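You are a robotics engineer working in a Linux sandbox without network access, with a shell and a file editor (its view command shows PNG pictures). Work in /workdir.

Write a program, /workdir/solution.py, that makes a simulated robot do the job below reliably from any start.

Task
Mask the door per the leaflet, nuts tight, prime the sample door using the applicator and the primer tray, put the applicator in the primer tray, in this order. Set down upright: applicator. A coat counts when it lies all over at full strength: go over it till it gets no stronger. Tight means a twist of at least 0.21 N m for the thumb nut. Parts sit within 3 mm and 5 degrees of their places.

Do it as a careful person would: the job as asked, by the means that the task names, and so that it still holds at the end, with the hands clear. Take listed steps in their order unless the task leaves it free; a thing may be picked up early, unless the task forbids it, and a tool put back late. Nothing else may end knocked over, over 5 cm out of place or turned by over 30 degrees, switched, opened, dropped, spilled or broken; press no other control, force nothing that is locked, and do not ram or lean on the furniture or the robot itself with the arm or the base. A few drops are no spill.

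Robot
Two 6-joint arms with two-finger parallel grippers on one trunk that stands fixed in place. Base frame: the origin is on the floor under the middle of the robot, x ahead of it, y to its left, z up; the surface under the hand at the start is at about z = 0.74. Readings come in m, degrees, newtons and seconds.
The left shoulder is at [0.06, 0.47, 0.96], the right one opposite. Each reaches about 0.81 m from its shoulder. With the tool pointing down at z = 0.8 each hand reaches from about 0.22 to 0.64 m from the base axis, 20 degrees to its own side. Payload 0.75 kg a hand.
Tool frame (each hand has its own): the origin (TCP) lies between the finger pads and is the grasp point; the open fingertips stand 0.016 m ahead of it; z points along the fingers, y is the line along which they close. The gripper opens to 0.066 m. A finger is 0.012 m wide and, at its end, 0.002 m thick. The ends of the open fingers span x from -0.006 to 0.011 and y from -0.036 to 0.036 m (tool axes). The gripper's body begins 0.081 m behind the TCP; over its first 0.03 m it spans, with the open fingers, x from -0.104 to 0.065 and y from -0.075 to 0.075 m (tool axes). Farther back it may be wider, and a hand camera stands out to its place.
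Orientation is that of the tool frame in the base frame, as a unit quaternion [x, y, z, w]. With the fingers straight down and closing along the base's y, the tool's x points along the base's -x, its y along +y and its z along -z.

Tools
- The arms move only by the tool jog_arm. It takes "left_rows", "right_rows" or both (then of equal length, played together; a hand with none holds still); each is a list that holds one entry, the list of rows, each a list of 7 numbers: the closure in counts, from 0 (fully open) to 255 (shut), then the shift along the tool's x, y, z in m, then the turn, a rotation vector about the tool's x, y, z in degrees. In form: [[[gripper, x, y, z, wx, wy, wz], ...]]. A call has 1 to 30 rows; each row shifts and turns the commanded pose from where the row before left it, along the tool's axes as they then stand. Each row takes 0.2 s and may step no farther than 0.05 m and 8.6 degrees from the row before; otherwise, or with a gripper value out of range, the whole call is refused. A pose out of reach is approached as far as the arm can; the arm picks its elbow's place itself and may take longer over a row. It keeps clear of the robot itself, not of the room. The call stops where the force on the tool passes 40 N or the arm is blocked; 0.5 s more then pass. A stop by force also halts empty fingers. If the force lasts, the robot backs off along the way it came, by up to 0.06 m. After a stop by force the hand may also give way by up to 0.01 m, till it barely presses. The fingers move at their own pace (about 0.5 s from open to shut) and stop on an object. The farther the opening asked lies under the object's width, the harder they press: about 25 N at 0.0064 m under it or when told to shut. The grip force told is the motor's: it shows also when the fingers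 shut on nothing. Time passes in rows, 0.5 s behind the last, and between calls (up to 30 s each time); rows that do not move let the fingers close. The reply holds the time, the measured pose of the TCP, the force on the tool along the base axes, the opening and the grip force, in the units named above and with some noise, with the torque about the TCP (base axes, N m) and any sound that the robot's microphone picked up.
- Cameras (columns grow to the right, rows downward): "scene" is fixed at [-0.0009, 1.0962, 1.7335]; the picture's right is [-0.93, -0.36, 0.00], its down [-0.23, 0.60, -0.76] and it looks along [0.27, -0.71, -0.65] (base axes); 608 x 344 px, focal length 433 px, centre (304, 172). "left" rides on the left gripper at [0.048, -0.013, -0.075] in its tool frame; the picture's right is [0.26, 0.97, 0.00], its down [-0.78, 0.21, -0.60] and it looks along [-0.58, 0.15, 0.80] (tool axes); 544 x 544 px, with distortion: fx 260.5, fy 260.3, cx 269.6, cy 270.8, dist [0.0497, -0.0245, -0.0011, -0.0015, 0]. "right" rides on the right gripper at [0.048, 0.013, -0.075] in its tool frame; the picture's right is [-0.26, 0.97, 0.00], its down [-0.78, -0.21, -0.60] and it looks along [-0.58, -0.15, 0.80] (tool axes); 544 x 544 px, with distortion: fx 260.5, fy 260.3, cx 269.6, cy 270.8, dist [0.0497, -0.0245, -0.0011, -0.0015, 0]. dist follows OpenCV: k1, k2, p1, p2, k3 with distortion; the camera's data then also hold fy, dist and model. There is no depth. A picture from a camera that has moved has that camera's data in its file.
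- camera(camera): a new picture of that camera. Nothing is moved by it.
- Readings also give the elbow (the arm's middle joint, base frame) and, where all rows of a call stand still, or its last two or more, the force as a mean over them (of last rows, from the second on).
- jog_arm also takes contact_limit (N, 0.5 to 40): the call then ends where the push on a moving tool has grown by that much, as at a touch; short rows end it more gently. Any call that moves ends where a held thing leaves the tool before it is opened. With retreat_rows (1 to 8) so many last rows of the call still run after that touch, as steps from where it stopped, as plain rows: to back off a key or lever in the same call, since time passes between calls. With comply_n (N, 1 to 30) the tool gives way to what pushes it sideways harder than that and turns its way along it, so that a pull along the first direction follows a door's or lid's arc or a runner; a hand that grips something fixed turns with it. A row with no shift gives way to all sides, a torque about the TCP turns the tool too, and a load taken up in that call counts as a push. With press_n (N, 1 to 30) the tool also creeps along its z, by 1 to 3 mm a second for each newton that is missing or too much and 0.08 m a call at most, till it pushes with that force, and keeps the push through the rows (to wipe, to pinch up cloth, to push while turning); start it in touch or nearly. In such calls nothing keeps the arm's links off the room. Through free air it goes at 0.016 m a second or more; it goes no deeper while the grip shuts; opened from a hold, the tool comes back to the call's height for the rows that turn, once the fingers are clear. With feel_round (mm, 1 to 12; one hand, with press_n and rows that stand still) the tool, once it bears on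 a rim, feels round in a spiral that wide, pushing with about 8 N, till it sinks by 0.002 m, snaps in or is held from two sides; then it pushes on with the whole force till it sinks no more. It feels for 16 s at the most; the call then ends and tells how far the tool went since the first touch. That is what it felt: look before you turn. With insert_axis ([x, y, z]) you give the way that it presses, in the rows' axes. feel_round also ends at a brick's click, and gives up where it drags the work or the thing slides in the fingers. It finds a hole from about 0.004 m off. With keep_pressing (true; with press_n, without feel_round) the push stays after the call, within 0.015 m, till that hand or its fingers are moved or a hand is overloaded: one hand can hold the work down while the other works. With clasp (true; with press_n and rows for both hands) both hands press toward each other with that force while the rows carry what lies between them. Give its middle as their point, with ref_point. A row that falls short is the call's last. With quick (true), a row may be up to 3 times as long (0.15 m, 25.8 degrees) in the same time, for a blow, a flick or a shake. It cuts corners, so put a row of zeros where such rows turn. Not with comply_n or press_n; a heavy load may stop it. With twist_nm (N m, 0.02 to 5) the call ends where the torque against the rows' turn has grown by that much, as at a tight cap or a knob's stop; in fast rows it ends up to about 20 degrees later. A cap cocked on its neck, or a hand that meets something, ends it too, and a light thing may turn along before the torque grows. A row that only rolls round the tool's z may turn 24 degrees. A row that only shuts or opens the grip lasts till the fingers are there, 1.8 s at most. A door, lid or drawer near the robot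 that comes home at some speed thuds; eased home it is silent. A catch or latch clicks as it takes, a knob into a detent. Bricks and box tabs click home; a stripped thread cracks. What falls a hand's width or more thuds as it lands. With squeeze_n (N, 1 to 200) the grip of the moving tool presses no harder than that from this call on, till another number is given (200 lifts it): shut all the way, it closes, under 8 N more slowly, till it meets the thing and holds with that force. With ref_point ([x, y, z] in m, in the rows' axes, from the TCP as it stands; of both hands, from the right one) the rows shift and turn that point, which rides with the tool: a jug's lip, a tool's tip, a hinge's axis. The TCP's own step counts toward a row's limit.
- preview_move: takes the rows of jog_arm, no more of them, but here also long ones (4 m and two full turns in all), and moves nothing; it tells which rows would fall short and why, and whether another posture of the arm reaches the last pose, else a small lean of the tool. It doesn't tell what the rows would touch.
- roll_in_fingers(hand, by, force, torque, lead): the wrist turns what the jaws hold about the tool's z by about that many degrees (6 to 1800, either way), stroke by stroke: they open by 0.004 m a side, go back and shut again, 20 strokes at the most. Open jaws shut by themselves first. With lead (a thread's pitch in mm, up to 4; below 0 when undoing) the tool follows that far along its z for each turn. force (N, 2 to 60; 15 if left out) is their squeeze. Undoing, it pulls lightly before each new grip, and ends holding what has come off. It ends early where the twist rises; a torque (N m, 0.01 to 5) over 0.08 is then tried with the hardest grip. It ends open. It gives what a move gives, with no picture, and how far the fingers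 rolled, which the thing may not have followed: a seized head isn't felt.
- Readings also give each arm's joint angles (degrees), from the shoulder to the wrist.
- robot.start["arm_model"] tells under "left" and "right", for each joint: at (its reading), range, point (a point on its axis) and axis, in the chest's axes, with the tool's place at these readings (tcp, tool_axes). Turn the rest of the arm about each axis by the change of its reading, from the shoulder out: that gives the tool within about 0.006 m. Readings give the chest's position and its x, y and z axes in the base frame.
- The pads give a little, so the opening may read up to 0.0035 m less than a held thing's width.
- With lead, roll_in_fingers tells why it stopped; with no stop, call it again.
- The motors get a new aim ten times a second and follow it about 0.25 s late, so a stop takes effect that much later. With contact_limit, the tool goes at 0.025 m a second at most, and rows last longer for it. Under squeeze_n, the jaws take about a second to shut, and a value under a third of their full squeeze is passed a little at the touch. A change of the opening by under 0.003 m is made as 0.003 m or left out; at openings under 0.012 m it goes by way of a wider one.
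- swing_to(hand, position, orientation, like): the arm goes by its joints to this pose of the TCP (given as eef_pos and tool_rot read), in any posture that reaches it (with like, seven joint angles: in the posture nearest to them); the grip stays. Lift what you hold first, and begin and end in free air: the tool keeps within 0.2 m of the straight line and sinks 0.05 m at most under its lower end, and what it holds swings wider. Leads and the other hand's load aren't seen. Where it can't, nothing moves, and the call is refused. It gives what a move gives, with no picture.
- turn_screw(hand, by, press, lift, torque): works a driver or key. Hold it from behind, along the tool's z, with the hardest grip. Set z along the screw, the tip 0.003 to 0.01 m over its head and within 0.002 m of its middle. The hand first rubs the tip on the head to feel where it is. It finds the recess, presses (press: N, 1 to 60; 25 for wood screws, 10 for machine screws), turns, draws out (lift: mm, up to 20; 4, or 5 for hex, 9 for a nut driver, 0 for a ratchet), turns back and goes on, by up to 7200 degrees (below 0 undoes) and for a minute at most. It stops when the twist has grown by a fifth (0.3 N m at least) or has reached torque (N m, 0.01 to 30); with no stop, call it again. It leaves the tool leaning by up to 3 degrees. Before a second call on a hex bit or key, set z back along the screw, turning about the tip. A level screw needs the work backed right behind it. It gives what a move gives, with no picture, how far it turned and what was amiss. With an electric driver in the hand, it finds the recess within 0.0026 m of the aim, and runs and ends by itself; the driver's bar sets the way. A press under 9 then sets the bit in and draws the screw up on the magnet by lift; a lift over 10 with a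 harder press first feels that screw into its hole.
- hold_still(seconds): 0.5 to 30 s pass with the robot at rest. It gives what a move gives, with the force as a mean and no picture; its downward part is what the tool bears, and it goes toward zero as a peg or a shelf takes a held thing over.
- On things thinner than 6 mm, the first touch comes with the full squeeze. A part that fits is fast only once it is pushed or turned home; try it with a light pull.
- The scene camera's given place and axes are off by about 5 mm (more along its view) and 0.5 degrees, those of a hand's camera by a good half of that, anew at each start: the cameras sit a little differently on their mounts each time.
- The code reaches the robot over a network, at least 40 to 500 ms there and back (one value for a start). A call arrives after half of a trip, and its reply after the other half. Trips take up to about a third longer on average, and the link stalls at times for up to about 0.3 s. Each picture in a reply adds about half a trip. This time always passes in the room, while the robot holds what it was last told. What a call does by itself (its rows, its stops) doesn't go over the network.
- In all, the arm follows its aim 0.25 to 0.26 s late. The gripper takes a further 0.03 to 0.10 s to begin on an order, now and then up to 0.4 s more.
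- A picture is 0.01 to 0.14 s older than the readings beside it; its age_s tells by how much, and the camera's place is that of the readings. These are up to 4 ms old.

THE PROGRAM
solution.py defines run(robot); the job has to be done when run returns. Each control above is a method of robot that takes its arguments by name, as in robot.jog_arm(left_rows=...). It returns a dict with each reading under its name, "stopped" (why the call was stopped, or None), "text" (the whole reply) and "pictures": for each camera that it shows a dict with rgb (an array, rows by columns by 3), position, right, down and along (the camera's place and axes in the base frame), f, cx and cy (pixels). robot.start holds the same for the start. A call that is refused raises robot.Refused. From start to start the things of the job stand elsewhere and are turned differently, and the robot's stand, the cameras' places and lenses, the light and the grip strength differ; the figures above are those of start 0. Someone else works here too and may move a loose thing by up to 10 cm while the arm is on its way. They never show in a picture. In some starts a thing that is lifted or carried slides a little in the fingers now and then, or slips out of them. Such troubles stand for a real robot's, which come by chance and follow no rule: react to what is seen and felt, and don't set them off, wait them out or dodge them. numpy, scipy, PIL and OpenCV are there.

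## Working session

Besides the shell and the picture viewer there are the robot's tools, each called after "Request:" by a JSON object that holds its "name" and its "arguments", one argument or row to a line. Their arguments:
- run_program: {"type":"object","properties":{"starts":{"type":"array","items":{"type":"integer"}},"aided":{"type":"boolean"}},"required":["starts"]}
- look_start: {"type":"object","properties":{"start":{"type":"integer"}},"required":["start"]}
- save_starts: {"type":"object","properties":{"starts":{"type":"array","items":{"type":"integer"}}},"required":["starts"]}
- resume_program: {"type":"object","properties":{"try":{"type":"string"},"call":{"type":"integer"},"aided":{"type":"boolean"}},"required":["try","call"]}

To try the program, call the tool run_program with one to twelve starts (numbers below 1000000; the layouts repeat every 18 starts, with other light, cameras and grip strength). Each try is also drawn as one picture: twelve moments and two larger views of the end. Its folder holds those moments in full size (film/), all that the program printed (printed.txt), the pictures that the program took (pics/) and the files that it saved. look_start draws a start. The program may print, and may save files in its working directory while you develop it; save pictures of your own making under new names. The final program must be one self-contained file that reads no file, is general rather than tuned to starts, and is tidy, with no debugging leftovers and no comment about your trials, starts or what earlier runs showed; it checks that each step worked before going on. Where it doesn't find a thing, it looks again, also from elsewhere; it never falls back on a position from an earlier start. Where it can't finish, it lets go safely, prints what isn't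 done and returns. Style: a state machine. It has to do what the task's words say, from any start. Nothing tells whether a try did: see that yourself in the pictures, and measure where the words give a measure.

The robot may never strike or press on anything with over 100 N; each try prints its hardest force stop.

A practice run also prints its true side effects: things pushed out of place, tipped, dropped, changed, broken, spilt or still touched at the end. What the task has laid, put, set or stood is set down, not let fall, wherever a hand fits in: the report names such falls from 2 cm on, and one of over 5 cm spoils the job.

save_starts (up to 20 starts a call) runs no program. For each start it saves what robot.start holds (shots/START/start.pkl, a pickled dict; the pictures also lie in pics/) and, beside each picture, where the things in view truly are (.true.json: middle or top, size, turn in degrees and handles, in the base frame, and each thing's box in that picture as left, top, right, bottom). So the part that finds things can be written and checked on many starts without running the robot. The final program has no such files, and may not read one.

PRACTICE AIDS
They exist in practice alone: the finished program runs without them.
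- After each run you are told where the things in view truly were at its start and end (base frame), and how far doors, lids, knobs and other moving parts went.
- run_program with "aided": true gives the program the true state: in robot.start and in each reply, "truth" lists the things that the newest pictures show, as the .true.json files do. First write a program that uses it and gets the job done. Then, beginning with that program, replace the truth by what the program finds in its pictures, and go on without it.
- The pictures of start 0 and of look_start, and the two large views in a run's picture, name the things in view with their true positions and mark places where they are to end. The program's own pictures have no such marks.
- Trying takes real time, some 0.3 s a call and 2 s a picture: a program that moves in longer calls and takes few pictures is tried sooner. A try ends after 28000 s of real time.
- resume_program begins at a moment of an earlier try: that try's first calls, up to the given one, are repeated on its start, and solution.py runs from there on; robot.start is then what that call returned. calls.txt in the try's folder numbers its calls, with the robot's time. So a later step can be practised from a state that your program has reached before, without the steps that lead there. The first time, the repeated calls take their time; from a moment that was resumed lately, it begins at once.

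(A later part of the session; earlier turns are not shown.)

```bash
cd /workdir; cat src/f_cell.py
```

```text
from e_bench import *


# ---------------------------------------------------------------- the work cell

TABLE_HEIGHT, TABLE_EDGE = 0.74, -0.185


def panel_poses(turn, margin):
    """Poses of the pad at this turn: in the middle of the panel, then in each corner at a margin from the walls."""
    room = PANEL - np.abs(rot_z(turn)[:2, :2]) @ PAD - 2 * margin
    return [frame(rot_z(turn), (x, y, PANEL_TOP)) for x, y in [(0, 0), *rectangle(*room)]]


class Cell:
    """The robot with all that it has found out about the table."""

    def __init__(self, robot):
        self.robot = robot
        self.base = inverse(frame(at=self.door_place() + TABLE_HEIGHT * UP))
        self.arms = [Arm(robot, name, self.base) for name in ('left', 'right')]
        self.fixed = fixed_boxes(self.base)
        self.leaflet = [(np.eye(4), (0.2, -0.32, 0), (0.4, 0.35, 0.12)), (np.eye(4), (0.26, -0.32, 0), (0.4, 0.35, 0.28))]
        self.things = []
        self.views = []

    def door_place(self):
        """Roughly where the door lies, in the base frame with the table at height zero."""
        pictures = self.robot.start['pictures']
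        for _ in range(3):
            views = [View(p, shifted(camera_pose(p), -TABLE_HEIGHT * UP), colour_cast(p['rgb'])) for p in pictures.values()]
            score, pose = max((best_places([view], 'wood', DOOR.prisms[0][0], DOOR_TOP, (0.15, -0.5), (0.85, 0.5),
                                           np.arange(-30, 31, 5) * DEG, 1, 0.005)[0] for view in views),
                              key=lambda found: found[0])
            if score > 0.45:
                return pose[:3, 3]
            pictures = {name: self.robot.camera(camera=name)['pictures'][name] for name in pictures}
        raise Trouble('the door is not to be seen')

    def loose(self, kind):
        return [thing for thing in self.things if thing.kind is kind and not thing.mounted]

    def space(self, *without):
        return Space(self.fixed + self.leaflet + [box for t in self.things if t not in without for box in t.boxes()])

    # -- getting about

    def swept(self, arm):
        """Points on the hand and on its load."""
        points = hand_points(round(max(arm.width, OPEN_WIDTH * (1 - arm.closure / 255)), 3))
        if arm.load:
            carried = apply(inverse(arm.hold), arm.load.kind.shape.points)
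            points = np.r_[points, np.c_[carried, np.zeros(len(carried))]]
        return points

    def park(self, arm):
        if not arm.parked:
            arm.closure = 0
            goal = frame(pointing(-arm.side * 20 * DEG), apply(self.base, (0.30, arm.side * 0.47, 1.0)))
            arm.swing(route(arm, goal, self.space(), self.swept(arm)), 1.3, False)
            arm.parked = True

    def travel(self, arm, goal, pace=1.0, rest=True):
        """Moves an arm by a free way, with the other one parked."""
        for other in self.arms:
            if other is not arm:
                self.park(other)
        arm.swing(route(arm, goal, self.space(arm.load), self.swept(arm)), pace, rest)

    # -- looking

    def calibration_poses(self, arm, count):
        """The readings for looks at the door that tell most about the arm's errors."""
        random, space, choices = np.random.default_rng(len(self.views)), self.space(), []
        for _ in range(3000):
            lean, bank, roll, distance = random.uniform((-15, -25, -100, 0.2), (50, 25, 100, 0.3))
            axes = pointing(arm.bearing(np.zeros(3)), lean * DEG, bank * DEG) @ rot_z(roll * DEG)
            tool = sighted(arm, axes, DOOR_TOP * UP, distance)
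            read, hand = arm.solve(tool), hand_points(OPEN_WIDTH)
            if read is not None and min(space.clearance(shifted(tool, by), hand) for by in ((0.05, 0, 0), -0.05 * UP)) >= 0.03:
                back = inverse(arm.camera_at(read))
                slopes = np.array([change_of(np.eye(4), arm.camera_at(read, arm.errors + 1e-3 * error) @ back)
                                   for error in np.diag(arm.SPREAD)]) / np.repeat([3e-7, 1.5e-6], 3)
                choices.append((read, slopes @ slopes.T))
                if len(choices) == 120:
                    break
        known, chosen = np.eye(len(arm.SPREAD)), []
        while choices and len(chosen) < count:
            read, gain = choices.pop(np.argmax([np.linalg.slogdet(known + gain)[1] for _, gain in choices]))
            known += gain
            chosen.append(read)
        return chosen

    def calibrate(self, arm):
        """Looks at the bare door from all round to learn where the hand and its camera truly are."""
        poses, views = self.calibration_poses(arm, 10), []
        while poses:
            arm.swing([poses.pop(np.argmin([np.abs(read - arm.read).max() for read in poses]))], 1.3, False)
            view, guess = arm.look(), np.eye(4)
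            if len(arm.sightings) < 2:
                guess = best_places([view], 'wood', DOOR.prisms[0][0], DOOR_TOP, (-0.25, -0.25), (0.25, 0.25),
                                    np.arange(-10, 11, 5) * DEG, 1, 0.004)[0][1]
            fit = Fit(DOOR, guess, [view], [0.03] * 3 + [0.08] * 3, (30, 16, 8, 4, 3))
            if fit.count > 100 and fit.share > 0.7:
                arm.sight(view, fit)
            views.append(view)
        for view in views:
            view.pose = arm.camera_at(view.read)
        self.views += views

    def scan(self, arm, swerve=0.0):
        """Looks over the arm's side of the table from above."""
        for x, y in ((-0.19, 0.0), (-0.15, 0.16), (0.08, 0.18), (0.06, 0.44), (-0.12, 0.40)):
            tool = viewpoint(arm, self.space(), np.array([x, arm.side * y, 0]), 0.33, 5 * DEG, swerve)
            if tool is not None:
                self.travel(arm, tool, 1.3, False)
                self.views.append(arm.look())

    def past_others(self, thing, view):
        """The view without what stands higher than the thing and may hide it."""
        return view.past([solid for other in self.things if other is not thing for solid in other.solids()
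                          if other.pose[2, 3] > thing.pose[2, 3] + 0.002])

    def check(self, thing, views, reaches=(30, 16, 8, 4, 3)):
        """Updates a resting thing's pose from some views; tells whether it shows there."""
        fit = refit(thing.kind, thing.pose, [self.past_others(thing, view) for view in views], reaches)
        if fit:
            thing.pose = fit.pose
        return fit is not None

    def take_stock(self):
        """Renews the list of loose things from the views; gives the kinds of which some are still missing."""
        self.things = [thing for thing in self.things if thing.mounted or
                       self.check(thing, clearest(self.views, apply(thing.pose, 0.015 * UP), 4), (8, 4, 3))]
        missing = []
        for kind in KINDS:
            wanted = kind.count - sum(thing.kind is kind for thing in self.things)
            fits = locate(kind, self.views, self.space())[:wanted] if wanted else []
            self.things += [Thing(kind, fit.pose) for fit in fits]
            missing += [kind] * (len(fits) < wanted)
        return missing

    def watch(self, arm, thing, reaches=(30, 16, 8, 4, 3)):
        """Makes sure that a resting thing and its neighbours are still where they were."""
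        view = arm.look()
        if arm.load:
            arm.load.pose = arm.tool @ inverse(arm.hold)
        if not self.check(thing, [view], reaches):
            raise Trouble(f'the {thing.kind.name} is not where it was')
        for other in self.things:
            if not other.mounted and other not in (thing, arm.load) and np.linalg.norm((other.pose - thing.pose)[:3, 3]) < 0.2:
                hiding = [solid for t in self.things if t is not other for solid in t.solids()]
                if filled(other.kind.shape, other.pose, [view.past(hiding)]) < 0.25:
                    raise Trouble(f'the {other.kind.name} is not where it was')

    def check_hold(self, arm):
        """Updates how the arm's load sits in the fingers; tells whether it could be seen there."""
        thing, view = arm.load, arm.look()
        if arm.width < arm.grasp.span - 0.006:
            raise Trouble(f'the {thing.kind.name} is not in the fingers')
        tool, spread = arm.tool_at(view.read), [0.004, 0.001, 0.004, 1 * DEG, 4 * DEG, 1 * DEG]
        fit = Fit(thing.kind.shape, tool @ inverse(arm.hold), [view], spread, (16, 8, 4, 3), tool[:3, :3])
        seen = fit.count >= 12 and fit.share > 0.35
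        if seen:
            arm.hold = inverse(fit.pose) @ tool
        thing.pose = arm.tool @ inverse(arm.hold)
        return seen

    # -- handling

    def take(self, arm, thing, grasp):
        """Picks a thing up, looking at it on the way down."""
        arm.closure = 0
        self.travel(arm, backed_off(thing.pose @ grasp.tool))
        self.watch(arm, thing)
        arm.closure = closure_for(grasp.opening)
        arm.glide(shifted(thing.pose @ grasp.tool, 0.002 * UP))
        self.watch(arm, thing, (16, 8, 4, 3))
        arm.settle(thing.pose @ grasp.tool, 0.0018, thing.kind.pad)
        arm.grip(0)
        if abs(arm.width + 0.001 - grasp.span) > 0.004:
            raise Trouble(f'the fingers have missed the {thing.kind.name}')
        arm.load, arm.grasp, arm.hold = thing, grasp, inverse(thing.pose) @ arm.tool
        arm.glide(shifted(arm.tool, 0.03 * UP))
        self.check_hold(arm)

    def hover(self, arm, pose, height):
        """Carries the load to a height over this pose and sees how it sits in the fingers there."""
        self.travel(arm, shifted(pose @ arm.hold, (height + 0.015) * UP), rest=False)
        arm.glide(shifted(pose @ arm.hold, height * UP))
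        self.check_hold(arm)

    def release(self, arm):
        arm.grip(arm.grasp.opening)
        arm.load = None
        arm.glide(backed_off(arm.tool))

    def set_down(self, arm, pose):
        """Lowers the load till it stands at this pose, and lets go."""
        thing = arm.load
        arm.glide(shifted(pose @ arm.hold, -0.004 * UP), 0.004)
        thing.pose = arm.tool @ inverse(arm.hold)
        if thing.pose[2, 3] - pose[2, 3] > 0.007:
            raise Trouble(f'the {thing.kind.name} has met something on its way down')
        thing.pose = shifted(pose, (thing.pose - pose)[:3, 3] * (1, 1, 0))
        self.release(arm)
        self.watch(arm, thing)

    def put(self, arm, station):
        pose = station.best(arm, arm.grasp)[1][0]
        self.hover(arm, pose, 0.015)
        self.set_down(arm, pose)

    def station(self, thing, poses, period=None):
        """A choice of single poses, each also turned by the thing's period or by another."""
        return Station([[turned] for pose in poses for turned in thing.kind.alike(pose, period)], self.space(thing))

    def resting_places(self, thing):
        """Stations where a thing can be left for a while; a wet one only on the panel."""
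        kind, space, poses = thing.kind, self.space(thing), []
        turns = np.arange(0, max(kind.period - DEG, DEG), 30 * DEG)
        if not thing.wet:
            rim = np.c_[kind.shape.points, np.full(len(kind.shape.points), 0.015)]
            for x, y, turn in itertools.product((-0.12, -0.05, 0.03), (-0.34, -0.26, -0.21, -0.17, 0.17, 0.21, 0.26), turns):
                pose = frame(rot_z(turn), (x, y, 0))
                if apply(pose, rim[:, :3])[:, 0].min() > TABLE_EDGE and space.clearance(pose, rim, False) > 0:
                    poses.append(pose)
        if thing.wet or kind is THUMB_NUT:
            poses += [pose for turn in turns for pose in panel_poses(turn, 0.007)]
        if kind is SIDE and len(self.loose(SIDE)) == 2 and not self.loose(END):  # across the end shields' handles
            poses += [frame(rot_z(side * 90 * DEG), (0, 0, DOOR_TOP + 0.018)) for side in (1, -1)]
        return [Station([[turned] for turned in kind.alike(pose)], space) for pose in poses]

    def plan(self, thing, here, goals, later):
        """The first leg of the best way to the goals: cost, arm, grasp, and the resting place if it needs one."""
        best = (*best_leg(self.arms, thing.kind, [here, *goals], later), None)
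        if best[0] > REGRASP_COST * (1.3 + len(later)):
            for place in self.resting_places(thing):
                onward = best_leg(self.arms, thing.kind, [*goals, place], later)[0] + REGRASP_COST
                if onward < best[0]:
                    cost, arm, grasp = best_leg(self.arms, thing.kind, [here, place])
                    best = min(best, (cost + onward, arm, grasp, place), key=lambda option: option[0])
        return best

    def holder(self):
        return next((arm for arm in self.arms if arm.load), None)

    def put_aside(self, arm, onward=lambda place: 0):
        """Leaves the load at the resting place that costs least with the onward way from it."""
        best = cheapest([(place.best(arm, arm.grasp)[0], place) for place in self.resting_places(arm.load)], onward)
        if best is None:
            raise Trouble(f'there is no place to leave the {arm.load.kind.name}')
        self.put(arm, best[1])

    def fetch(self, thing, goals, later=()):
        """Gets a thing into a hand that can work with it at all the goals; gives that arm and the first goal's poses."""
        arm = self.holder()
        if arm and max(goal.best(arm, arm.grasp)[0] for goal in goals) > 1.5 * REGRASP_COST:
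            self.put_aside(arm, lambda place: min(100, best_leg(self.arms, thing.kind, [*goals, place], later)[0]))
        for _ in range(3):
            if not self.holder():
                here = self.station(thing, [thing.pose])
                _, arm, grasp, place = self.plan(thing, here, goals, later)
                if arm is None:
                    break
                thing.pose = here.best(arm, grasp)[1][0]
                self.take(arm, thing, grasp)
                if place:
                    self.put(arm, place)
        if not self.holder():
            raise Trouble(f'the {thing.kind.name} cannot be brought to its place')
        return arm, goals[0].best(arm, arm.grasp)[1]
```

```bash
cd /workdir; cat src/g_job.py; cat dev/y_log.py
```

```text
from f_cell import *


# ---------------------------------------------------------------- masking

NUT_SEAT, NUT_START, PITCH = DOOR_TOP + 2 * PLATE, 0.044, 0.00125
STROKE_OPENING = 0.044
TIGHT = 0.21  # newton metres


class Seat:
    """The place of a part that goes over posts, and how far below their tips it lies."""

    def __init__(self, name, kind, pose, depth):
        self.name, self.kind, self.pose, self.depth = name, kind, pose, depth
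        self.part = None
        self.tight = kind is not THUMB_NUT

    def offsets(self, pose):
        """How far each hole of the part at this pose lies from its place."""
        holes = self.kind.shape.holes
        return min((apply(pose, holes) - apply(goal, holes) for goal in self.kind.alike(self.pose)), key=np.linalg.norm)


def leaflet_seats():
    """The parts in the order in which they go on."""
    ends = [Seat(f'{name} end shield', END, frame(at=(0, side * PIN_Y, DOOR_TOP)), PIN_TOP - DOOR_TOP)
            for name, side in (('left', 1), ('right', -1))]
    flanks = [Seat(f'{name} side shield', SIDE, frame(rot_z(-side * 90 * DEG), (side * (POST_X - HOLE_Y), 0, DOOR_TOP)),
                   STUD_TOP - DOOR_TOP) for name, side in (('far', 1), ('near', -1))]
    nuts = [Seat(f'{name} thumb nut', THUMB_NUT, frame(at=(side * POST_X, 0, NUT_START)), STUD_TOP - NUT_START)
            for name, side in (('far', 1), ('near', -1))]
    return ends + flanks + nuts


def feel(arm, top, shifts, wiggle, **options):
    """Moves the load by these shifts from where it has the tool at the top pose, turning it to and fro."""
    part = top @ inverse(arm.hold)
    with contextlib.suppress(Stopped):
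        arm.trace([nudged(part, np.r_[by, wiggle * np.sin(1.1 * k) * UP]) @ arm.hold for k, by in enumerate(shifts)]
                  + [shifted(top, shifts[-1][2] * UP)], **options)


def thread_on(cell, arm, seat, goal):
    """Feels the held part onto its posts, circling as it sinks, and lowers it all the way."""
    part = arm.load
    cell.hover(arm, goal, seat.depth + 0.005)
    for radius, wiggle in ((0.0012, 0.2), (0.0025, 0.5), (0.003, 0.7), (0.004, 1.0), (0.005, 1.3)):
        top = shifted(goal @ arm.hold, seat.depth * UP)
        arm.settle(shifted(top, 0.003 * UP), 0.001, inverse(arm.hold)[:3, 3], 0.1 if seat.kind.period else 0.01, 4)
        feel(arm, top, [*np.outer([0.001, -0.001, -0.003], UP), *spiral((0.0007, radius), (0.003, 0.006), 2.5)], wiggle * DEG)
        cell.check_hold(arm)
        if seat.offsets(part.pose)[:, 2].max() < seat.depth - 0.002:
            feel(arm, top, spiral((0.001, 0.001), (0.006, seat.depth + 0.001), 1 + 60 * seat.depth), wiggle * DEG, free=False)
            cell.check_hold(arm)
            if seat.offsets(part.pose)[:, 2].max() < min(0.005, seat.depth - 0.003):
                return
        arm.glide(shifted(arm.tool, (top[2, 3] + 0.007 - arm.tool[2, 3]) * UP), free=False)
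        cell.check_hold(arm)
    raise Trouble(f'the {seat.name} does not go onto its posts')


def sits(cell, arm, seat, part):
    """Looks whether the part lies at its seat, from nearby and then from farther off."""
    for distance in (None, 0.2):
        if distance:
            cell.travel(arm, viewpoint(arm, cell.space(), seat.pose[:3, 3], distance, 20 * DEG))
        view = cell.past_others(part, arm.look())
        fit = Fit(part.kind.shape, part.pose, [view], [0.005] * 3 + [0.05, 0.05, 0.05 if part.kind.period else 1e-4])
        if fit.count >= 12 and fit.share > 0.35:
            part.pose = fit.pose
            if np.linalg.norm(seat.offsets(fit.pose), axis=1).max() < 0.0045:
                return True
    return False


def stroke_pose(nut, grasp, heading):
    return frame(rot_z(heading), nut.pose[:3, 3]) @ grasp.tool


def stroke_plan(cell, nut):
    """The arm, the grasp and the headings of the longest free clockwise stroke about the nut."""
    space, hand, best = cell.space(nut), hand_points(STROKE_OPENING), (0, None, None, None)
    for arm, grasp in itertools.product(cell.arms, THUMB_NUT.grasps):
        def free(heading):
            tool = stroke_pose(nut, grasp, heading)
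            low = frame(tool[:3, :3], tool[:3, 3] + (NUT_SEAT - nut.pose[2, 3]) * UP)
            return max(effort(arm.solve(tool)), effort(arm.solve(low))) < 2.4 and space.clearance(low, hand) > 0.003

        ahead = arm.bearing(nut.pose[:3, 3]) + (np.pi if grasp.lean < 0 else 0)
        for fine, run in itertools.groupby(ahead + np.arange(105, -106, -5) * DEG, free):
            headings = list(run)
            worth = fine * (headings[0] - headings[-1]) * np.cos(grasp.lean)
            if worth > best[0]:
                best = worth, arm, grasp, headings
    if best[0] < 12 * DEG:
        raise Trouble('no hand can turn the thumb nut')
    return best[1:]


def see_height(arm, nut):
    """Updates the height of a nut on its stud; tells whether it shows there."""
    fit = Fit(NUT, nut.pose, [arm.look()], [0.001, 0.001, 0.002, 0.005, 0.005, 1e-4], (8, 4, 3))
    seen = fit.count >= 12 and fit.share > 0.35
    if seen:
        nut.pose[2, 3] = fit.pose[2, 3]
    return seen


def swivel(arm, nut, grasp, headings, goal, **options):
    """Turns the hand round the nut from the nearest of these headings to the goal."""
    now = min(headings, key=lambda heading: np.linalg.norm(change_of(stroke_pose(nut, grasp, heading), arm.tool)))
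    way = np.linspace(now, goal, 2 + int(abs(goal - now) / (8 * DEG)))[1:]
    arm.trace([stroke_pose(nut, grasp, heading) for heading in way], free=False, **options)


def stroke(arm, nut, grasp, headings, goal):
    """Grips the nut and turns it; gives the twist that the wrist is left with, or None if the turn was stopped."""
    arm.closure = 255
    with contextlib.suppress(Stopped):
        swivel(arm, nut, grasp, headings, goal, rest=False)
    if arm.width < grasp.span - 0.006:
        raise Trouble('the fingers have slipped off the thumb nut')
    arm.closure, axis = closure_for(STROKE_OPENING), arm.tool[:3, 2]
    return None if arm.reply['stopped'] else np.dot(arm.reply[f'{arm.name}_ft_torque'], axis) / axis[2]


def run_down(cell, nut):
    """Turns a nut down, in short strokes toward the end, till the full grip slips round it.

    Gives the twist of the hardest strokes beyond that of the strokes in which the nut ran free.
    """
    arm, grasp, headings = stroke_plan(cell, nut)
    middle = np.mean(headings)
    arm.closure = closure_for(STROKE_OPENING)
    cell.travel(arm, backed_off(stroke_pose(nut, grasp, middle)))
    arm.glide(stroke_pose(nut, grasp, middle))
    free, near = [0.1], []
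    turned = overrun = twist = unseen = 0
    while twist < TIGHT and overrun < 1500 * DEG:
        sweep = min(np.ptp(headings), max(50 * DEG, (nut.pose[2, 3] - NUT_SEAT - 0.0012) / PITCH * 360 * DEG))
        swivel(arm, nut, grasp, headings, middle + sweep / 2)
        arm.settle(stroke_pose(nut, grasp, middle + sweep / 2), 0.002, THUMB_NUT.pad, 0.005, 3)
        unseen = 0 if see_height(arm, nut) else unseen + 1
        if unseen > 2 or turned - overrun > 10 * 360 * DEG:
            raise Trouble('the thumb nut is not seen to come down')
        gap, felt = nut.pose[2, 3] - NUT_SEAT, stroke(arm, nut, grasp, headings, middle - sweep / 2)
        if felt is not None:
            (near if gap < 0.0025 else free).append(felt)
        twist = sorted(near)[-4] - np.median(free) if len(near) >= 4 else 0
        turned, overrun = turned + sweep, overrun + sweep * (gap < 0.0018)
        nut.pose[2, 3] = max(NUT_SEAT, nut.pose[2, 3] - PITCH * sweep / (360 * DEG))
    swivel(arm, nut, grasp, headings, middle)
    arm.glide(backed_off(arm.tool))
    return twist


# ---------------------------------------------------------------- priming

PATCHES = np.array([[(x + dx, y + dy, PANEL_TOP) for dx in np.linspace(-0.005, 0.005, 6) for dy in np.linspace(-0.006, 0.006, 6)]
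                    for x in np.linspace(-0.033, 0.033, 4) for y in np.linspace(-0.06, 0.06, 5)])
PRESS = 0.008  # how far below a surface the arm aims to press the pad on it
FULL_COAT, BARE_WOOD, STRONGER = 0.125, 0.24, 0.035  # in warmth of colour


def wipe_station(cell, applicator):
    """The middle of the panel and then its corners, for each way round that the pad can lie square in it."""
    return Station([panel_poses(turn, 0.0045) for turn in np.arange(4) * 90 * DEG], cell.space(applicator))


def rub(cell, arm, poses):
    """Lowers the pad at the first pose, slides it through the others and back, and lifts it."""
    tools = [shifted(pose @ arm.hold, -PRESS * UP) for pose in [*poses, poses[0]]]
    arm.glide(tools[0], 0.005, rest=False)
    height = (arm.tool @ inverse(arm.hold) - poses[0])[2, 3]
    if abs(height) > 0.006:
        raise Trouble('the applicator does not lie on the surface')
    arm.trace([tool for start, end in zip(tools, tools[1:]) for tool in line(start, end, 0.008)], rest=False, free=False)
    arm.glide(shifted(poses[0] @ arm.hold, 0.035 * UP), free=False)
    cell.check_hold(arm)


def coat_warmth(cell, arm):
    """How warm in colour each patch of the panel is: primer is grey, wood is not. Looks past the applicator."""
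    def past_hand(view):
        return view.past([apply(arm.tool_at(view.read) @ inverse(arm.hold), solid) for solid in APPLICATOR.solids])

    def shown(view):
        view = view.past([solid for thing in cell.things if thing.mounted for solid in thing.solids()])
        pixels, depth = view.project(PATCHES)
        return pixels, (sample(view.blind.astype(np.float32), pixels, 1) < 0.01) & (depth > 0.03)

    trial, space, points, options = past_hand(arm.look()), cell.space(arm.load), cell.swept(arm), []
    for by in itertools.product(np.arange(-0.15, 0.16, 0.05), np.arange(-0.2, 0.21, 0.05), (0.04, 0.09)):
        tool = shifted(arm.tool, by)
        if effort(arm.solve(tool)) < 2 and space.clearance(tool, points) > 0.015:
            trial.pose = arm.camera_at(arm.solve(tool))
            options.append((tool, shown(trial)[1].mean(1) > 0.7, np.linalg.norm(by)))
    warmth = np.full(len(PATCHES), np.nan)
    for _ in range(min(5, len(options))):
        unseen = np.isnan(warmth)
        tool, expected, _ = options.pop(np.argmax([(o[1] & unseen).sum() - 4 * o[2] for o in options]))
        if (expected & unseen).any():
            cell.travel(arm, tool)
            view = past_hand(arm.look())
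            pixels, visible = shown(view)
            colour = np.minimum(sample(view.rgb.astype(np.float32), pixels) * np.exp([-arm.cast[0], 0, -arm.cast[1]]), 232)
            for k in np.flatnonzero(unseen & (visible.mean(1) > 0.3)):
                red, _, blue = np.median(colour[k, visible[k]], 0)
                warmth[k] = np.log((red + 1) / (blue + 1))
    return warmth


# ---------------------------------------------------------------- the state machine

class State(enum.Enum):
    CALIBRATE = enum.auto()
    SURVEY = enum.auto()
    MOUNT = enum.auto()
    TIGHTEN = enum.auto()
    DIP = enum.auto()
    WIPE = enum.auto()
    STOW = enum.auto()
    RECOVER = enum.auto()
    GIVE_UP = enum.auto()
    FINISH = enum.auto()
    DONE = enum.auto()


class Job:
    """Each state is the method of its name: it does one step, checks it and gives the next state."""

    PATIENCE = 5  # troubles in a row

    def __init__(self, robot):
        self.robot = robot
        self.cell = None
        self.state = State.CALIBRATE
        self.troubles = 0
        self.seats = leaflet_seats()
        self.dips = self.rounds = 0
        self.fresh = False
        self.warmth = None
        self.primed = self.stowed = False

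    def run(self):
        while self.state is not State.DONE:
            self.step()

    def step(self):
        try:
            self.state = getattr(self, self.state.name.lower())()
        except (Trouble, self.robot.Refused) as trouble:
            print(f'{self.state.name.lower()}: {trouble}')
            self.troubles += 1
            if self.state in (State.GIVE_UP, State.FINISH) or self.cell is None:
                self.report()
                self.state = State.DONE
            else:
                self.state = State.RECOVER if self.troubles <= self.PATIENCE else State.GIVE_UP

    def undone(self):
        """What is still to do, in order, each with its state."""
        steps = [(State.MOUNT, f'putting on the {seat.name}') for seat in self.seats if not seat.part]
        steps += [(State.TIGHTEN, f'tightening the {seat.name}') for seat in self.seats if not seat.tight]
        steps += [(State.WIPE if self.fresh else State.DIP, 'priming the door')] * (not self.primed)
        return steps + [(State.STOW, 'putting the applicator in the tray')] * (not self.stowed)

    def advance(self):
        self.troubles = 0
        return self.next_state()

    def next_state(self):
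        return self.undone()[0][0] if self.undone() else State.FINISH

    def report(self):
        for _, step in self.undone():
            print('not done:', step)

    def some(self, kind):
        if not self.cell.loose(kind):
            raise Trouble(f'no {kind.name} has been found')
        return self.cell.loose(kind)

    def the(self, kind):
        return self.some(kind)[0]

    def tray_station(self):
        return self.cell.station(self.the(PAD_TOOL), [shifted(self.the(PRIMER_TRAY).pose, PRIMER_TOP * UP)], 15 * DEG)

    def over_tray(self, also=(), later=()):
        """Brings the applicator over the tray and sees that the tray is still there."""
        cell, tray = self.cell, self.the(PRIMER_TRAY)
        arm, (pose,) = cell.fetch(self.the(PAD_TOOL), [self.tray_station(), *also], later)
        cell.hover(arm, pose, 0.03)
        cell.watch(arm, tray)
        pose = frame(pose[:3, :3], (*tray.pose[:2, 3], PRIMER_TOP))
        arm.glide(shifted(pose @ arm.hold, 0.014 * UP))
        cell.watch(arm, tray, (16, 8, 4, 3))
        return arm, pose

    # -- the states

    def calibrate(self):
        cell = self.cell = self.cell or Cell(self.robot)
        for arm in cell.arms:
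            if len(arm.sightings) < 7:
                for each in cell.arms:
                    cell.park(each)
                cell.calibrate(arm)
                if len(arm.sightings) < 7:
                    raise Trouble(f'the {arm.name} hand has not seen the door often enough')
                cell.scan(arm)
        cell.leaflet = leaflet_boxes(cell.views)
        return State.SURVEY

    def survey(self):
        cell = self.cell
        for swerve in (0, 45 * DEG, -45 * DEG):
            if swerve or not cell.views:
                for arm in sorted(cell.arms, key=lambda arm: arm.parked):
                    cell.scan(arm, swerve)
            missing = cell.take_stock()
            if not missing:
                break
        cell.views = []
        for applicator in cell.loose(PAD_TOOL):
            applicator.wet = self.dips > 0
        return self.next_state()

    def mount(self):
        cell, seat = self.cell, next(seat for seat in self.seats if not seat.part)
        part = min(self.some(seat.kind), key=lambda part: (
            best_leg(cell.arms, seat.kind, [cell.station(part, [pose]) for pose in (part.pose, seat.pose)])[0],
            np.linalg.norm((part.pose - seat.pose)[:3, 3])))
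        arm, (goal,) = cell.fetch(part, [cell.station(part, [seat.pose])])
        thread_on(cell, arm, seat, goal)
        cell.release(arm)
        arm.grip(OPEN_WIDTH)
        if not sits(cell, arm, seat, part):
            raise Trouble(f'the {seat.name} does not lie at its place')
        seat.part, part.pose, part.mounted = part, goal.copy(), True
        return self.advance()

    def tighten(self):
        seat = next(seat for seat in self.seats if not seat.tight)
        twist = run_down(self.cell, seat.part)
        print(f'the {seat.name} is down and resists with {twist:.2f} N m')
        seat.tight = True
        return self.advance()

    def dip(self):
        cell, applicator = self.cell, self.the(PAD_TOOL)
        panel = cell.station(applicator, [pose for turn in np.arange(6) * 30 * DEG for pose in panel_poses(turn, 0.007)])
        arm, pose = self.over_tray([panel], [wipe_station(cell, applicator)])
        self.dips, applicator.wet = self.dips + 1, True
        rub(cell, arm, [shifted(pose, (x, y, 0)) for x, y in [(0, 0), *rectangle(0.008, 0.008)]])
        self.fresh = True
        return State.WIPE

    def wipe(self):
        cell, applicator = self.cell, self.the(PAD_TOOL)
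        arm, (middle, *corners) = cell.fetch(applicator, [wipe_station(cell, applicator)], [self.tray_station()])
        cell.hover(arm, middle, 0.02)
        rub(cell, arm, [middle, *corners * 3, corners[0]])
        before, self.warmth, self.rounds = self.warmth, coat_warmth(cell, arm), self.rounds + 1
        warmest = np.nanmax(self.warmth)
        settled = before is not None and not (before - self.warmth > STRONGER).any()
        self.primed = settled and warmest < (BARE_WOOD if self.dips > 1 else FULL_COAT)
        if not self.primed and self.rounds >= 6:
            return State.GIVE_UP
        self.fresh = warmest < FULL_COAT
        return self.advance()

    def stow(self):
        arm, pose = self.over_tray()
        self.cell.set_down(arm, pose)
        self.stowed = True
        return self.advance()

    def recover(self):
        """Frees the hands, then has everything looked for anew."""
        cell = self.cell
        for arm in cell.arms:
            if arm.load and arm.width > arm.grasp.span - 0.006:
                arm.glide(shifted(arm.tool, 0.03 * UP), free=False)
                cell.check_hold(arm)
                cell.put_aside(arm)
            elif not arm.parked and arm.tool[2, 3] < 0.12:
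                arm.load = None
                arm.grip(min(OPEN_WIDTH, max(arm.width + 0.016, 0.03)))
                arm.glide(backed_off(arm.tool), free=False)
            arm.load = None
        if any(len(arm.sightings) < 7 for arm in cell.arms):
            return State.CALIBRATE
        cell.views = []
        return State.SURVEY

    def give_up(self):
        """Lowers what a hand still holds till it rests, and lets go."""
        arm = self.cell.holder()
        if arm:
            goal = arm.tool
            while arm.tool[2, 3] - goal[2, 3] < 0.008 and goal[2, 3] > 0:
                goal = shifted(goal, -0.008 * UP)
                arm.trace([goal], free=False)
            self.cell.release(arm)
        return State.FINISH

    def finish(self):
        for arm in self.cell.arms:
            self.cell.park(arm)
        self.report()
        return State.DONE


def run(robot):
    Job(robot).run()
from g_job import *
import pickle,time,builtins,traceback,faulthandler
np.set_printoptions(precision=2,suppress=True,linewidth=200)
KN={k.name:k for k in KINDS}
MM=np.repeat([1000,1/DEG],3); LOG=[]; REP=[]; CALLS=[0]; T0=time.time(); SIM=[0]
_OUT=open('out.txt','w')
def say(*a): builtins.print('%4d'%CALLS[0],*[round(float(x),3) if isinstance(x,(float,np.floating)) else x for x in a],file=_OUT,flush=True)
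def print(*a): say('!!',*a); builtins.print(*a)
class Spy:
    def __init__(s,robot): s.r=robot; s.start=robot.start; s.Refused=robot.Refused
    def __getattr__(s,k):
        f=getattr(s.r,k)
        def g(**kw):
            CALLS[0]+=1; faulthandler.dump_traceback_later(900,exit=True,file=_OUT); r=f(**kw); faulthandler.dump_traceback_later(240,exit=True,file=_OUT); SIM[0]=r.get('time_s',SIM[0])
            if k!='camera': REP.append(dict({q:v for q,v in r.items() if q not in('pictures','text')},n=CALLS[0],kw=kw))
            if r.get('stopped'): say('STOP',r['stopped'][:130],[r[a+'_contact_force'] for a in('left','right') if a+'_rows' in kw])
            for l in r['text'].split('\n'):
                if 'sound' in l or 'heard' in l: say('SOUND',l)
            return r
        return g
def wrap(owner,name,after):
    f=owner[name] if isinstance(owner,dict) else getattr(owner,name)
    def g(*a,**kw): return after(f,*a,**kw)
    if isinstance(owner,dict): owner[name]=g
    else: setattr(owner,name,g)
def _look(f,a):
    v=f(a); LOG.append(dict(rgb=cv2.imencode('.jpg',v.rgb,[1,97,cv2.IMWRITE_JPEG_SAMPLING_FACTOR,cv2.IMWRITE_JPEG_SAMPLING_FACTOR_444])[1],pose=v.pose,focal=v.focal,centre=v.centre,cast=a.cast,blind=np.packbits(v.blind),arm=a.name,tool=a.tool_at(v.read),n=CALLS[0],width=a.width,load=a.load and a.load.kind.name,hold=a.hold)); v.log=LOG[-1]; return v
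wrap(Arm,'look',_look)
FITS=[]
def _fit(f,s,*a,**kw): f(s,*a,**kw); FITS[:]=[s]
wrap(Fit,'__init__',_fit)
def fs(): s=FITS[0]; return '%d %.2f %.2f'%(s.count,s.share,getattr(s,'fill',-1))
def _check(f,c,t,*a):
    p=t.pose; r=f(c,t,*a); say('  check',t.kind.name,change_of(p,t.pose)*MM if r else 'GONE',fs()); return r
wrap(Cell,'check',_check)
def _hold(f,c,a):
    h=a.hold; r=f(c,a); say('  hold',change_of(inverse(h),inverse(a.hold))*MM,r,fs(),'w',a.width,'at',a.load.pose[:3,3]*1000); return r
wrap(Cell,'check_hold',_hold)
def _take(f,c,a,t,g):
    say('take',t.kind.name,a.name,'lean',round(g.lean/DEG),'head',round(g.heading/DEG),'at',t.pose[:3,3]*1000,round(yaw_of(t.pose)/DEG)); f(c,a,t,g); say('  miss',change_of(g.tool,a.hold)*MM,'grip',a.reply[a.name+'_grip_force'])
wrap(Cell,'take',_take)
def _set(f,c,a,p):
    say('set_down',p[:3,3]*1000,round(yaw_of(p)/DEG)); f(c,a,p)
wrap(Cell,'set_down',_set)
def _rel(f,c,a):
    say('  release at',(a.tool@inverse(a.hold))[:3,3]*1000); f(c,a)
wrap(Cell,'release',_rel)
def _stock(f,c):
    for v in c.views: v.log['pose']=v.pose; v.log['stock']=CALLS[0]
    r=f(c); say('stock missing',[k.name for k in r],' | '.join('%s %d %d %d %d'%(t.kind.name[:5],*t.pose[:3,3]*1000,yaw_of(t.pose)/DEG) for t in c.things if not t.mounted)); return r
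wrap(Cell,'take_stock',_stock)
def _settle(f,a,goal,*r,**kw):
    n=CALLS[0]; ok=f(a,goal,*r,**kw)
    if not ok: say('  unsettled',change_of(goal,a.tool)*MM)
    return ok
wrap(Arm,'settle',_settle)
G=globals()
def _sits(f,c,a,s,p):
    r=f(c,a,s,p); say('  sits',r,s.offsets(p.pose).ravel()*1000,fs()); return r
wrap(G,'sits',_sits)
def _sp(f,c,n):
    a,g,h=r=f(c,n); say('  strokes',a.name,round(g.lean/DEG),round(h[0]/DEG),round(h[-1]/DEG)); return r
wrap(G,'stroke_plan',_sp)
def _stroke(f,a,n,g,h,goal):
    z=n.pose[2,3]; s=fs(); p=a.tool; t=f(a,n,g,h,goal); d=change_of(p@frame(at=THUMB_NUT.pad),a.tool@frame(at=THUMB_NUT.pad))*MM
    say('  stroke z %.1f'%(z*1000),s,'turn %.0f'%-d[5],'drift',d[:3],'twist',t,'w',a.width); return t
wrap(G,'stroke',_stroke)
def _cw(f,c,a):
    r=f(c,a); say('  coat\n',r.reshape(4,5)); return r
wrap(G,'coat_warmth',_cw)
class Pk(pickle.Pickler):
    def persistent_id(s,o):
        if isinstance(o,Spy): return ('robot',)
        if isinstance(o,Kind): return ('kind',o.name)
        if isinstance(o,Grasp): return [('grasp',k.name,i) for k in KINDS for i,g in enumerate(k.grasps) if g is o][0]
        if isinstance(o,State): return ('state',o.name)
        if isinstance(o,type) and o.__name__ in('Job','Cell','Arm','Thing','Seat','View'): return ('class',o.__name__)
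        if isinstance(o,dict) and 'pictures' in o and o['pictures']: return ('reply',{k:v for k,v in o.items() if k!='pictures'})
def flush(): pickle.dump(LOG,open('log.pkl','wb')); pickle.dump(REP,open('rep.pkl','wb'))
def save(job):
    if job.cell and not job.cell.views: Pk(open('state_%04d.pkl'%CALLS[0],'wb')).dump(job)
def restore(robot,path):
    spy=Spy(robot)
    class Un(pickle.Unpickler):
        def persistent_load(s,p): return {'robot':lambda:spy,'kind':lambda:KN[p[1]],'grasp':lambda:KN[p[1]].grasps[p[2]],'state':lambda:State[p[1]],'class':lambda:G[p[1]],'reply':lambda:p[1]}[p[0]]()
    CALLS[0]=int(path[-8:-4]); return Un(open('/workdir/runs/'+path,'rb')).load()
def drive(job,until=lambda job:False):
    try:
        while job.state is not State.DONE and not until(job):
            save(job); say('==',job.state.name,'real %.0f cpu %.0f sim %.0f'%(time.time()-T0,time.process_time(),SIM[0])); job.step()
            flush()
        say('== END real %.0f cpu %.0f sim %.0f'%(time.time()-T0,time.process_time(),SIM[0]))
    except Exception: say(traceback.format_exc()); raise
    finally: flush(); faulthandler.cancel_dump_traceback_later()
def run(robot): drive(Job(Spy(robot)))
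```

```bash
cd /workdir; sed -i 's/dump_traceback_later(900/dump_traceback_later(4000/; s/dump_traceback_later(240/dump_traceback_later(3000/' dev/y_log.py; ls runs; ls runs/025*; for d in runs/025*; do echo $d; done | head; grep -h -A6 "take " runs/025*/out.txt 2>/dev/null | head -60
```

```text
002_start2
003_start2
003_start4
004_start2
004_start4
005_start0
005_start16
005_start2
005_start7
006_start2
006_start3
007_start2
008_start2
008_start3
009_start3
009_start7
010_start0
010_start17
010_start2
010_start5
011_start15
011_start16
012_start15
012_start16
013_start15
014_start15
015_start15
016_start15
017_start15
018_start15
019_start15
020_start15
021_start15
022_start15
023_start0
023_start15
024_start0
024_start1
024_start15
024_start8
025_start10
025_start11
025_start12
025_start13
025_start14
025_start2
025_start3
025_start4
025_start5
025_start6
025_start7
025_start9
runs/025_start10:
calls.txt
film
film.png
log.pkl
out.txt
pics
printed.txt
rep.pkl
solution.py
state_0065.pkl
state_0084.pkl
state_0108.pkl
state_0131.pkl
state_0155.pkl
state_0179.pkl
state_0202.pkl
state_0328.pkl
state_0396.pkl
state_0414.pkl
state_0442.pkl
state_0455.pkl
state_0468.pkl
state_0494.pkl

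runs/025_start11:
calls.txt
film
film.png
log.pkl
out.txt
pics
printed.txt
rep.pkl
solution.py

runs/025_start12:
calls.txt
film
film.png
log.pkl
out.txt
pics
printed.txt
rep.pkl
solution.py

runs/025_start13:
calls.txt
film
film.png
log.pkl
out.txt
pics
printed.txt
rep.pkl
solution.py
state_0065.pkl
state_0084.pkl
state_0105.pkl
state_0130.pkl
state_0151.pkl
state_0184.pkl
state_0207.pkl
state_0356.pkl
state_0417.pkl
state_0437.pkl
state_0468.pkl
state_0483.pkl
state_0487.pkl
state_0497.pkl
state_0518.pkl
state_0539.pkl

runs/025_start14:
calls.txt
film
film.png
log.pkl
out.txt
pics
printed.txt
rep.pkl
solution.py
state_0063.pkl
state_0084.pkl
state_0109.pkl
state_0134.pkl
state_0141.pkl
state_0143.pkl
state_0164.pkl
state_0185.pkl
state_0226.pkl
state_0247.pkl
state_0389.pkl
state_0493.pkl
state_0514.pkl
state_0545.pkl
state_0558.pkl
state_0585.pkl

runs/025_start2:
calls.txt
film
film.png
log.pkl
out.txt
pics
printed.txt
rep.pkl
solution.py

runs/025_start3:
calls.txt
film
film.png
log.pkl
out.txt
pics
printed.txt
rep.pkl
solution.py
state_0064.pkl
state_0086.pkl
state_0111.pkl
state_0138.pkl
state_0161.pkl
state_0199.pkl
state_0222.pkl
state_0337.pkl
state_0430.pkl
state_0450.pkl
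state_0481.pkl
state_0496.pkl
state_0522.pkl

runs/025_start4:
calls.txt
film
film.png
log.pkl
out.txt
pics
printed.txt
rep.pkl
solution.py
state_0063.pkl
state_0084.pkl
state_0106.pkl
state_0127.pkl
state_0152.pkl
state_0174.pkl
state_0198.pkl
state_0278.pkl
state_0356.pkl
state_0375.pkl
state_0404.pkl
state_0417.pkl
state_0430.pkl
state_0457.pkl

runs/025_start5:
calls.txt
film
film.png
log.pkl
out.txt
pics
printed.txt
rep.pkl
solution.py

runs/025_start6:
calls.txt
film
film.png
log.pkl
out.txt
pics
printed.txt
rep.pkl
solution.py
state_0063.pkl
state_0082.pkl
state_0102.pkl
state_0122.pkl
state_0146.pkl
state_0168.pkl
state_0191.pkl
state_0375.pkl
state_0450.pkl
state_0469.pkl
state_0482.pkl
state_0495.pkl
state_0508.pkl
state_0518.pkl

runs/025_start7:
calls.txt
film
film.png
log.pkl
out.txt
pics
printed.txt
rep.pkl
solution.py
state_0063.pkl
state_0083.pkl
state_0107.pkl
state_0127.pkl
state_0147.pkl
state_0151.pkl
state_0153.pkl
state_0174.pkl
state_0199.pkl
state_0221.pkl
state_0302.pkl
state_0370.pkl
state_0391.pkl
state_0420.pkl
state_0433.pkl
state_0459.pkl

runs/025_start9:
calls.txt
film
film.png
log.pkl
out.txt
pics
printed.txt
rep.pkl
solution.py
state_0065.pkl
state_0087.pkl
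state_0107.pkl
state_0131.pkl
state_0155.pkl
state_0178.pkl
state_0199.pkl
state_0277.pkl
state_0354.pkl
state_0374.pkl
state_0403.pkl
state_0416.pkl
state_0441.pkl
runs/025_start10
runs/025_start11
runs/025_start12
runs/025_start13
runs/025_start14
runs/025_start2
runs/025_start3
runs/025_start4
runs/025_start5
runs/025_start6
  65 take end shield left lean 0 head 0 at [-60.81 211.69   0.06] 0
  68   check end shield [ 0.18  0.12 -0.49 -0.04  0.01  0.04] 157 1.00 1.00
  70   check end shield [ 0.37 -0.03  0.23 -0.09 -0.01  0.  ] 94 0.95 1.00
  73   hold [ 0.21  0.97  0.5  -0.12  0.2   0.04] True 64 0.97 -1.00 w 0.013 at [-58.61 212.19  29.74]
  73   miss [-0.15 -0.02  2.06 -0.19 -0.32  0.21] grip 28.7
  76   hold [ 0.56 -0.03 -0.06 -0.03 -0.1   0.09] True 65 1.00 -1.00 w 0.013 at [ -0.39 100.88  49.43]
  78   hold [ 0.26  0.   -0.04 -0.02 -0.05  0.04] True 65 0.98 -1.00 w 0.013 at [ -0.13 100.77  40.18]
--
  84 take end shield right lean 21 head 0 at [ -23.33 -207.81    0.06] 1
  87   check end shield [ 1.39 -0.17  0.27  0.02  0.12 -0.04] 144 0.95 1.00
  89   check end shield [ 0.59 -0.2   0.25 -0.03 -0.06 -0.02] 86 0.87 1.00
  93   hold [ 0.29  0.12  0.07 -0.01 -0.19  0.01] True 62 0.87 -1.00 w 0.013 at [ -23.2  -209.45   28.38]
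  93   miss [ 0.6  -0.07  0.39  0.22  0.13  0.14] grip 29.2
  96   hold [ 1.7   0.04  3.08 -0.12 -0.24 -0.12] True 63 0.89 -1.00 w 0.013 at [  -0.48 -100.2    46.2 ]
 100   unsettled [-0.9  -0.41 -2.66  0.06  0.24  0.13]
--
 108 take side shield left lean 14 head 0 at [ 19.75 305.18  -0.41] -1
 111   check side shield [-0.13 -0.39  0.59 -0.29  0.02 -0.05] 162 0.92 1.00
 113   check side shield [ 0.1  -0.12  0.09 -0.16  0.03 -0.01] 99 0.83 1.00
 116   hold [ 0.24  1.14  0.09 -0.16  0.01 -0.01] True 59 0.88 -1.00 w 0.013 at [ 19.18 305.96  28.91]
 116   miss [-0.31 -0.61  2.15  0.07  0.    0.13] grip 29.1
 119   hold [-0.08 -0.01 -0.01 -0.11 -0.01  0.07] True 58 0.94 -1.00 w 0.013 at [83.17  2.13 50.72]
 123   unsettled [-0.09  0.13 -2.1   0.    0.    0.22]
--
 131 take side shield left lean -7 head 0 at [ 12.26 447.16  -0.38] -22
 133   check side shield [-0.02 -0.14  0.63 -0.29  0.34  0.  ] 177 0.99 1.00
 135   check side shield [-0.13 -0.35  0.08 -0.31  0.14 -0.03] 121 0.96 1.00
 139   hold [-0.17  0.89  0.22 -0.27 -0.05 -0.15] True 69 0.93 -1.00 w 0.013 at [ 12.34 447.69  28.56]
 139   miss [-0.27 -0.54 -0.13  0.07 -0.17  0.35] grip 28.8
 143   hold [-0.07  0.41  4.58 -0.99  0.3   0.22] True 72 0.94 -1.00 w 0.013 at [-83.61   1.61  50.68]
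 147   unsettled [-0.98 -0.24 -1.11  0.52  0.21 -0.25]
--
 155 take thumb nut left lean 21 head 0 at [-134.89 -135.79    0.69] -120
 158   check thumb nut [-0.86 -0.66  0.14  0.03 -0.05 -0.  ] 36 0.97 1.00
 160   check thumb nut [-0.33 -0.45 -0.22  0.14  0.03 -0.  ] 35 0.97 1.00
 166   hold [-0.05  0.39  0.44  0.13  0.45 -0.05] True 31 0.94 -1.00 w 0.026 at [-134.83 -137.53   30.96]
 166   miss [ 0.11 -0.38  0.27  0.65 -0.59 -0.09] grip 28.5
 169   hold [ 0.17 -0.06 -0.4   0.   -0.3  -0.01] True 31 0.94 -1.00 w 0.026 at [108.79   2.36  52.67]
 173   hold [-2.13  0.11  1.12 -0.02 -5.62 -0.02] True 30 0.91 -1.00 w 0.026 at [109.09  -1.15  43.6 ]
--
 179 take thumb nut right lean 21 head 0 at [ 155.82 -308.      0.25] 40
 182   check thumb nut [ 0.38  0.07  0.19 -0.06  0.04  0.  ] 46 1.00 1.00
 184   check thumb nut [-0.1  -0.15  0.49 -0.07  0.04 -0.  ] 46 0.96 1.00
 189   hold [ 0.15  0.52  0.71 -0.12  0.83  0.09] True 31 0.91 -1.00 w 0.026 at [ 158.18 -307.31   30.83]
 189   miss [-0.4   0.19  1.6  -0.13 -0.68  0.09] grip 28.7
 192   hold [-0.01  0.02  0.08 -0.08  0.06  0.08] True 31 0.91 -1.00 w 0.026 at [-109.4    -0.85   51.  ]
 196   hold [ 0.11  0.19  0.29 -0.32  0.88  0.19] True 31 0.86 -1.00 w 0.026 at [-107.48    0.73   43.54]
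--
 396 take applicator right lean -35 head 0 at [-127.24 -320.76    0.75] -40
 399   check applicator [ 0.06 -0.14  0.1  -0.07 -0.1  -0.02] 66 0.96 1.00
 401   check applicator [ 0.17 -0.31  0.14  0.26 -0.41  0.22] 48 0.94 1.00
 404   hold [ 0.27 -0.45  0.48 -0.34 -0.31 -0.95] True 33 0.94 -1.00 w 0.023 at [-126.76 -322.29   29.95]
 404   miss [-0.19  0.52  2.25 -1.19  0.62 -0.67] grip 29.1
 407   hold [-4.72  0.28  4.65 -0.74 -0.09 -0.25] True 27 0.77 -1.00 w 0.023 at [  63.98 -313.5    29.75]
 408   check primer tray [-0.58 -1.28 -0.6  -0.08 -0.33  0.4 ] 86 0.62 1.00
--
 421 take applicator left lean 21 head 0 at [-17.95 -35.42  24.1 ] -91
 424   check applicator [ 0.55 -0.81  1.08 -0.13  0.31  0.45] 53 0.90 0.93
 426   check applicator [-0.39 -0.28 -0.65 -0.19  0.2  -0.73] 44 0.79 0.95
 429   hold [ 0.95  1.01  4.42 -0.56 -0.94 -0.04] True 42 0.76 -1.00 w 0.023 at [-17.07 -36.13  50.38]
```

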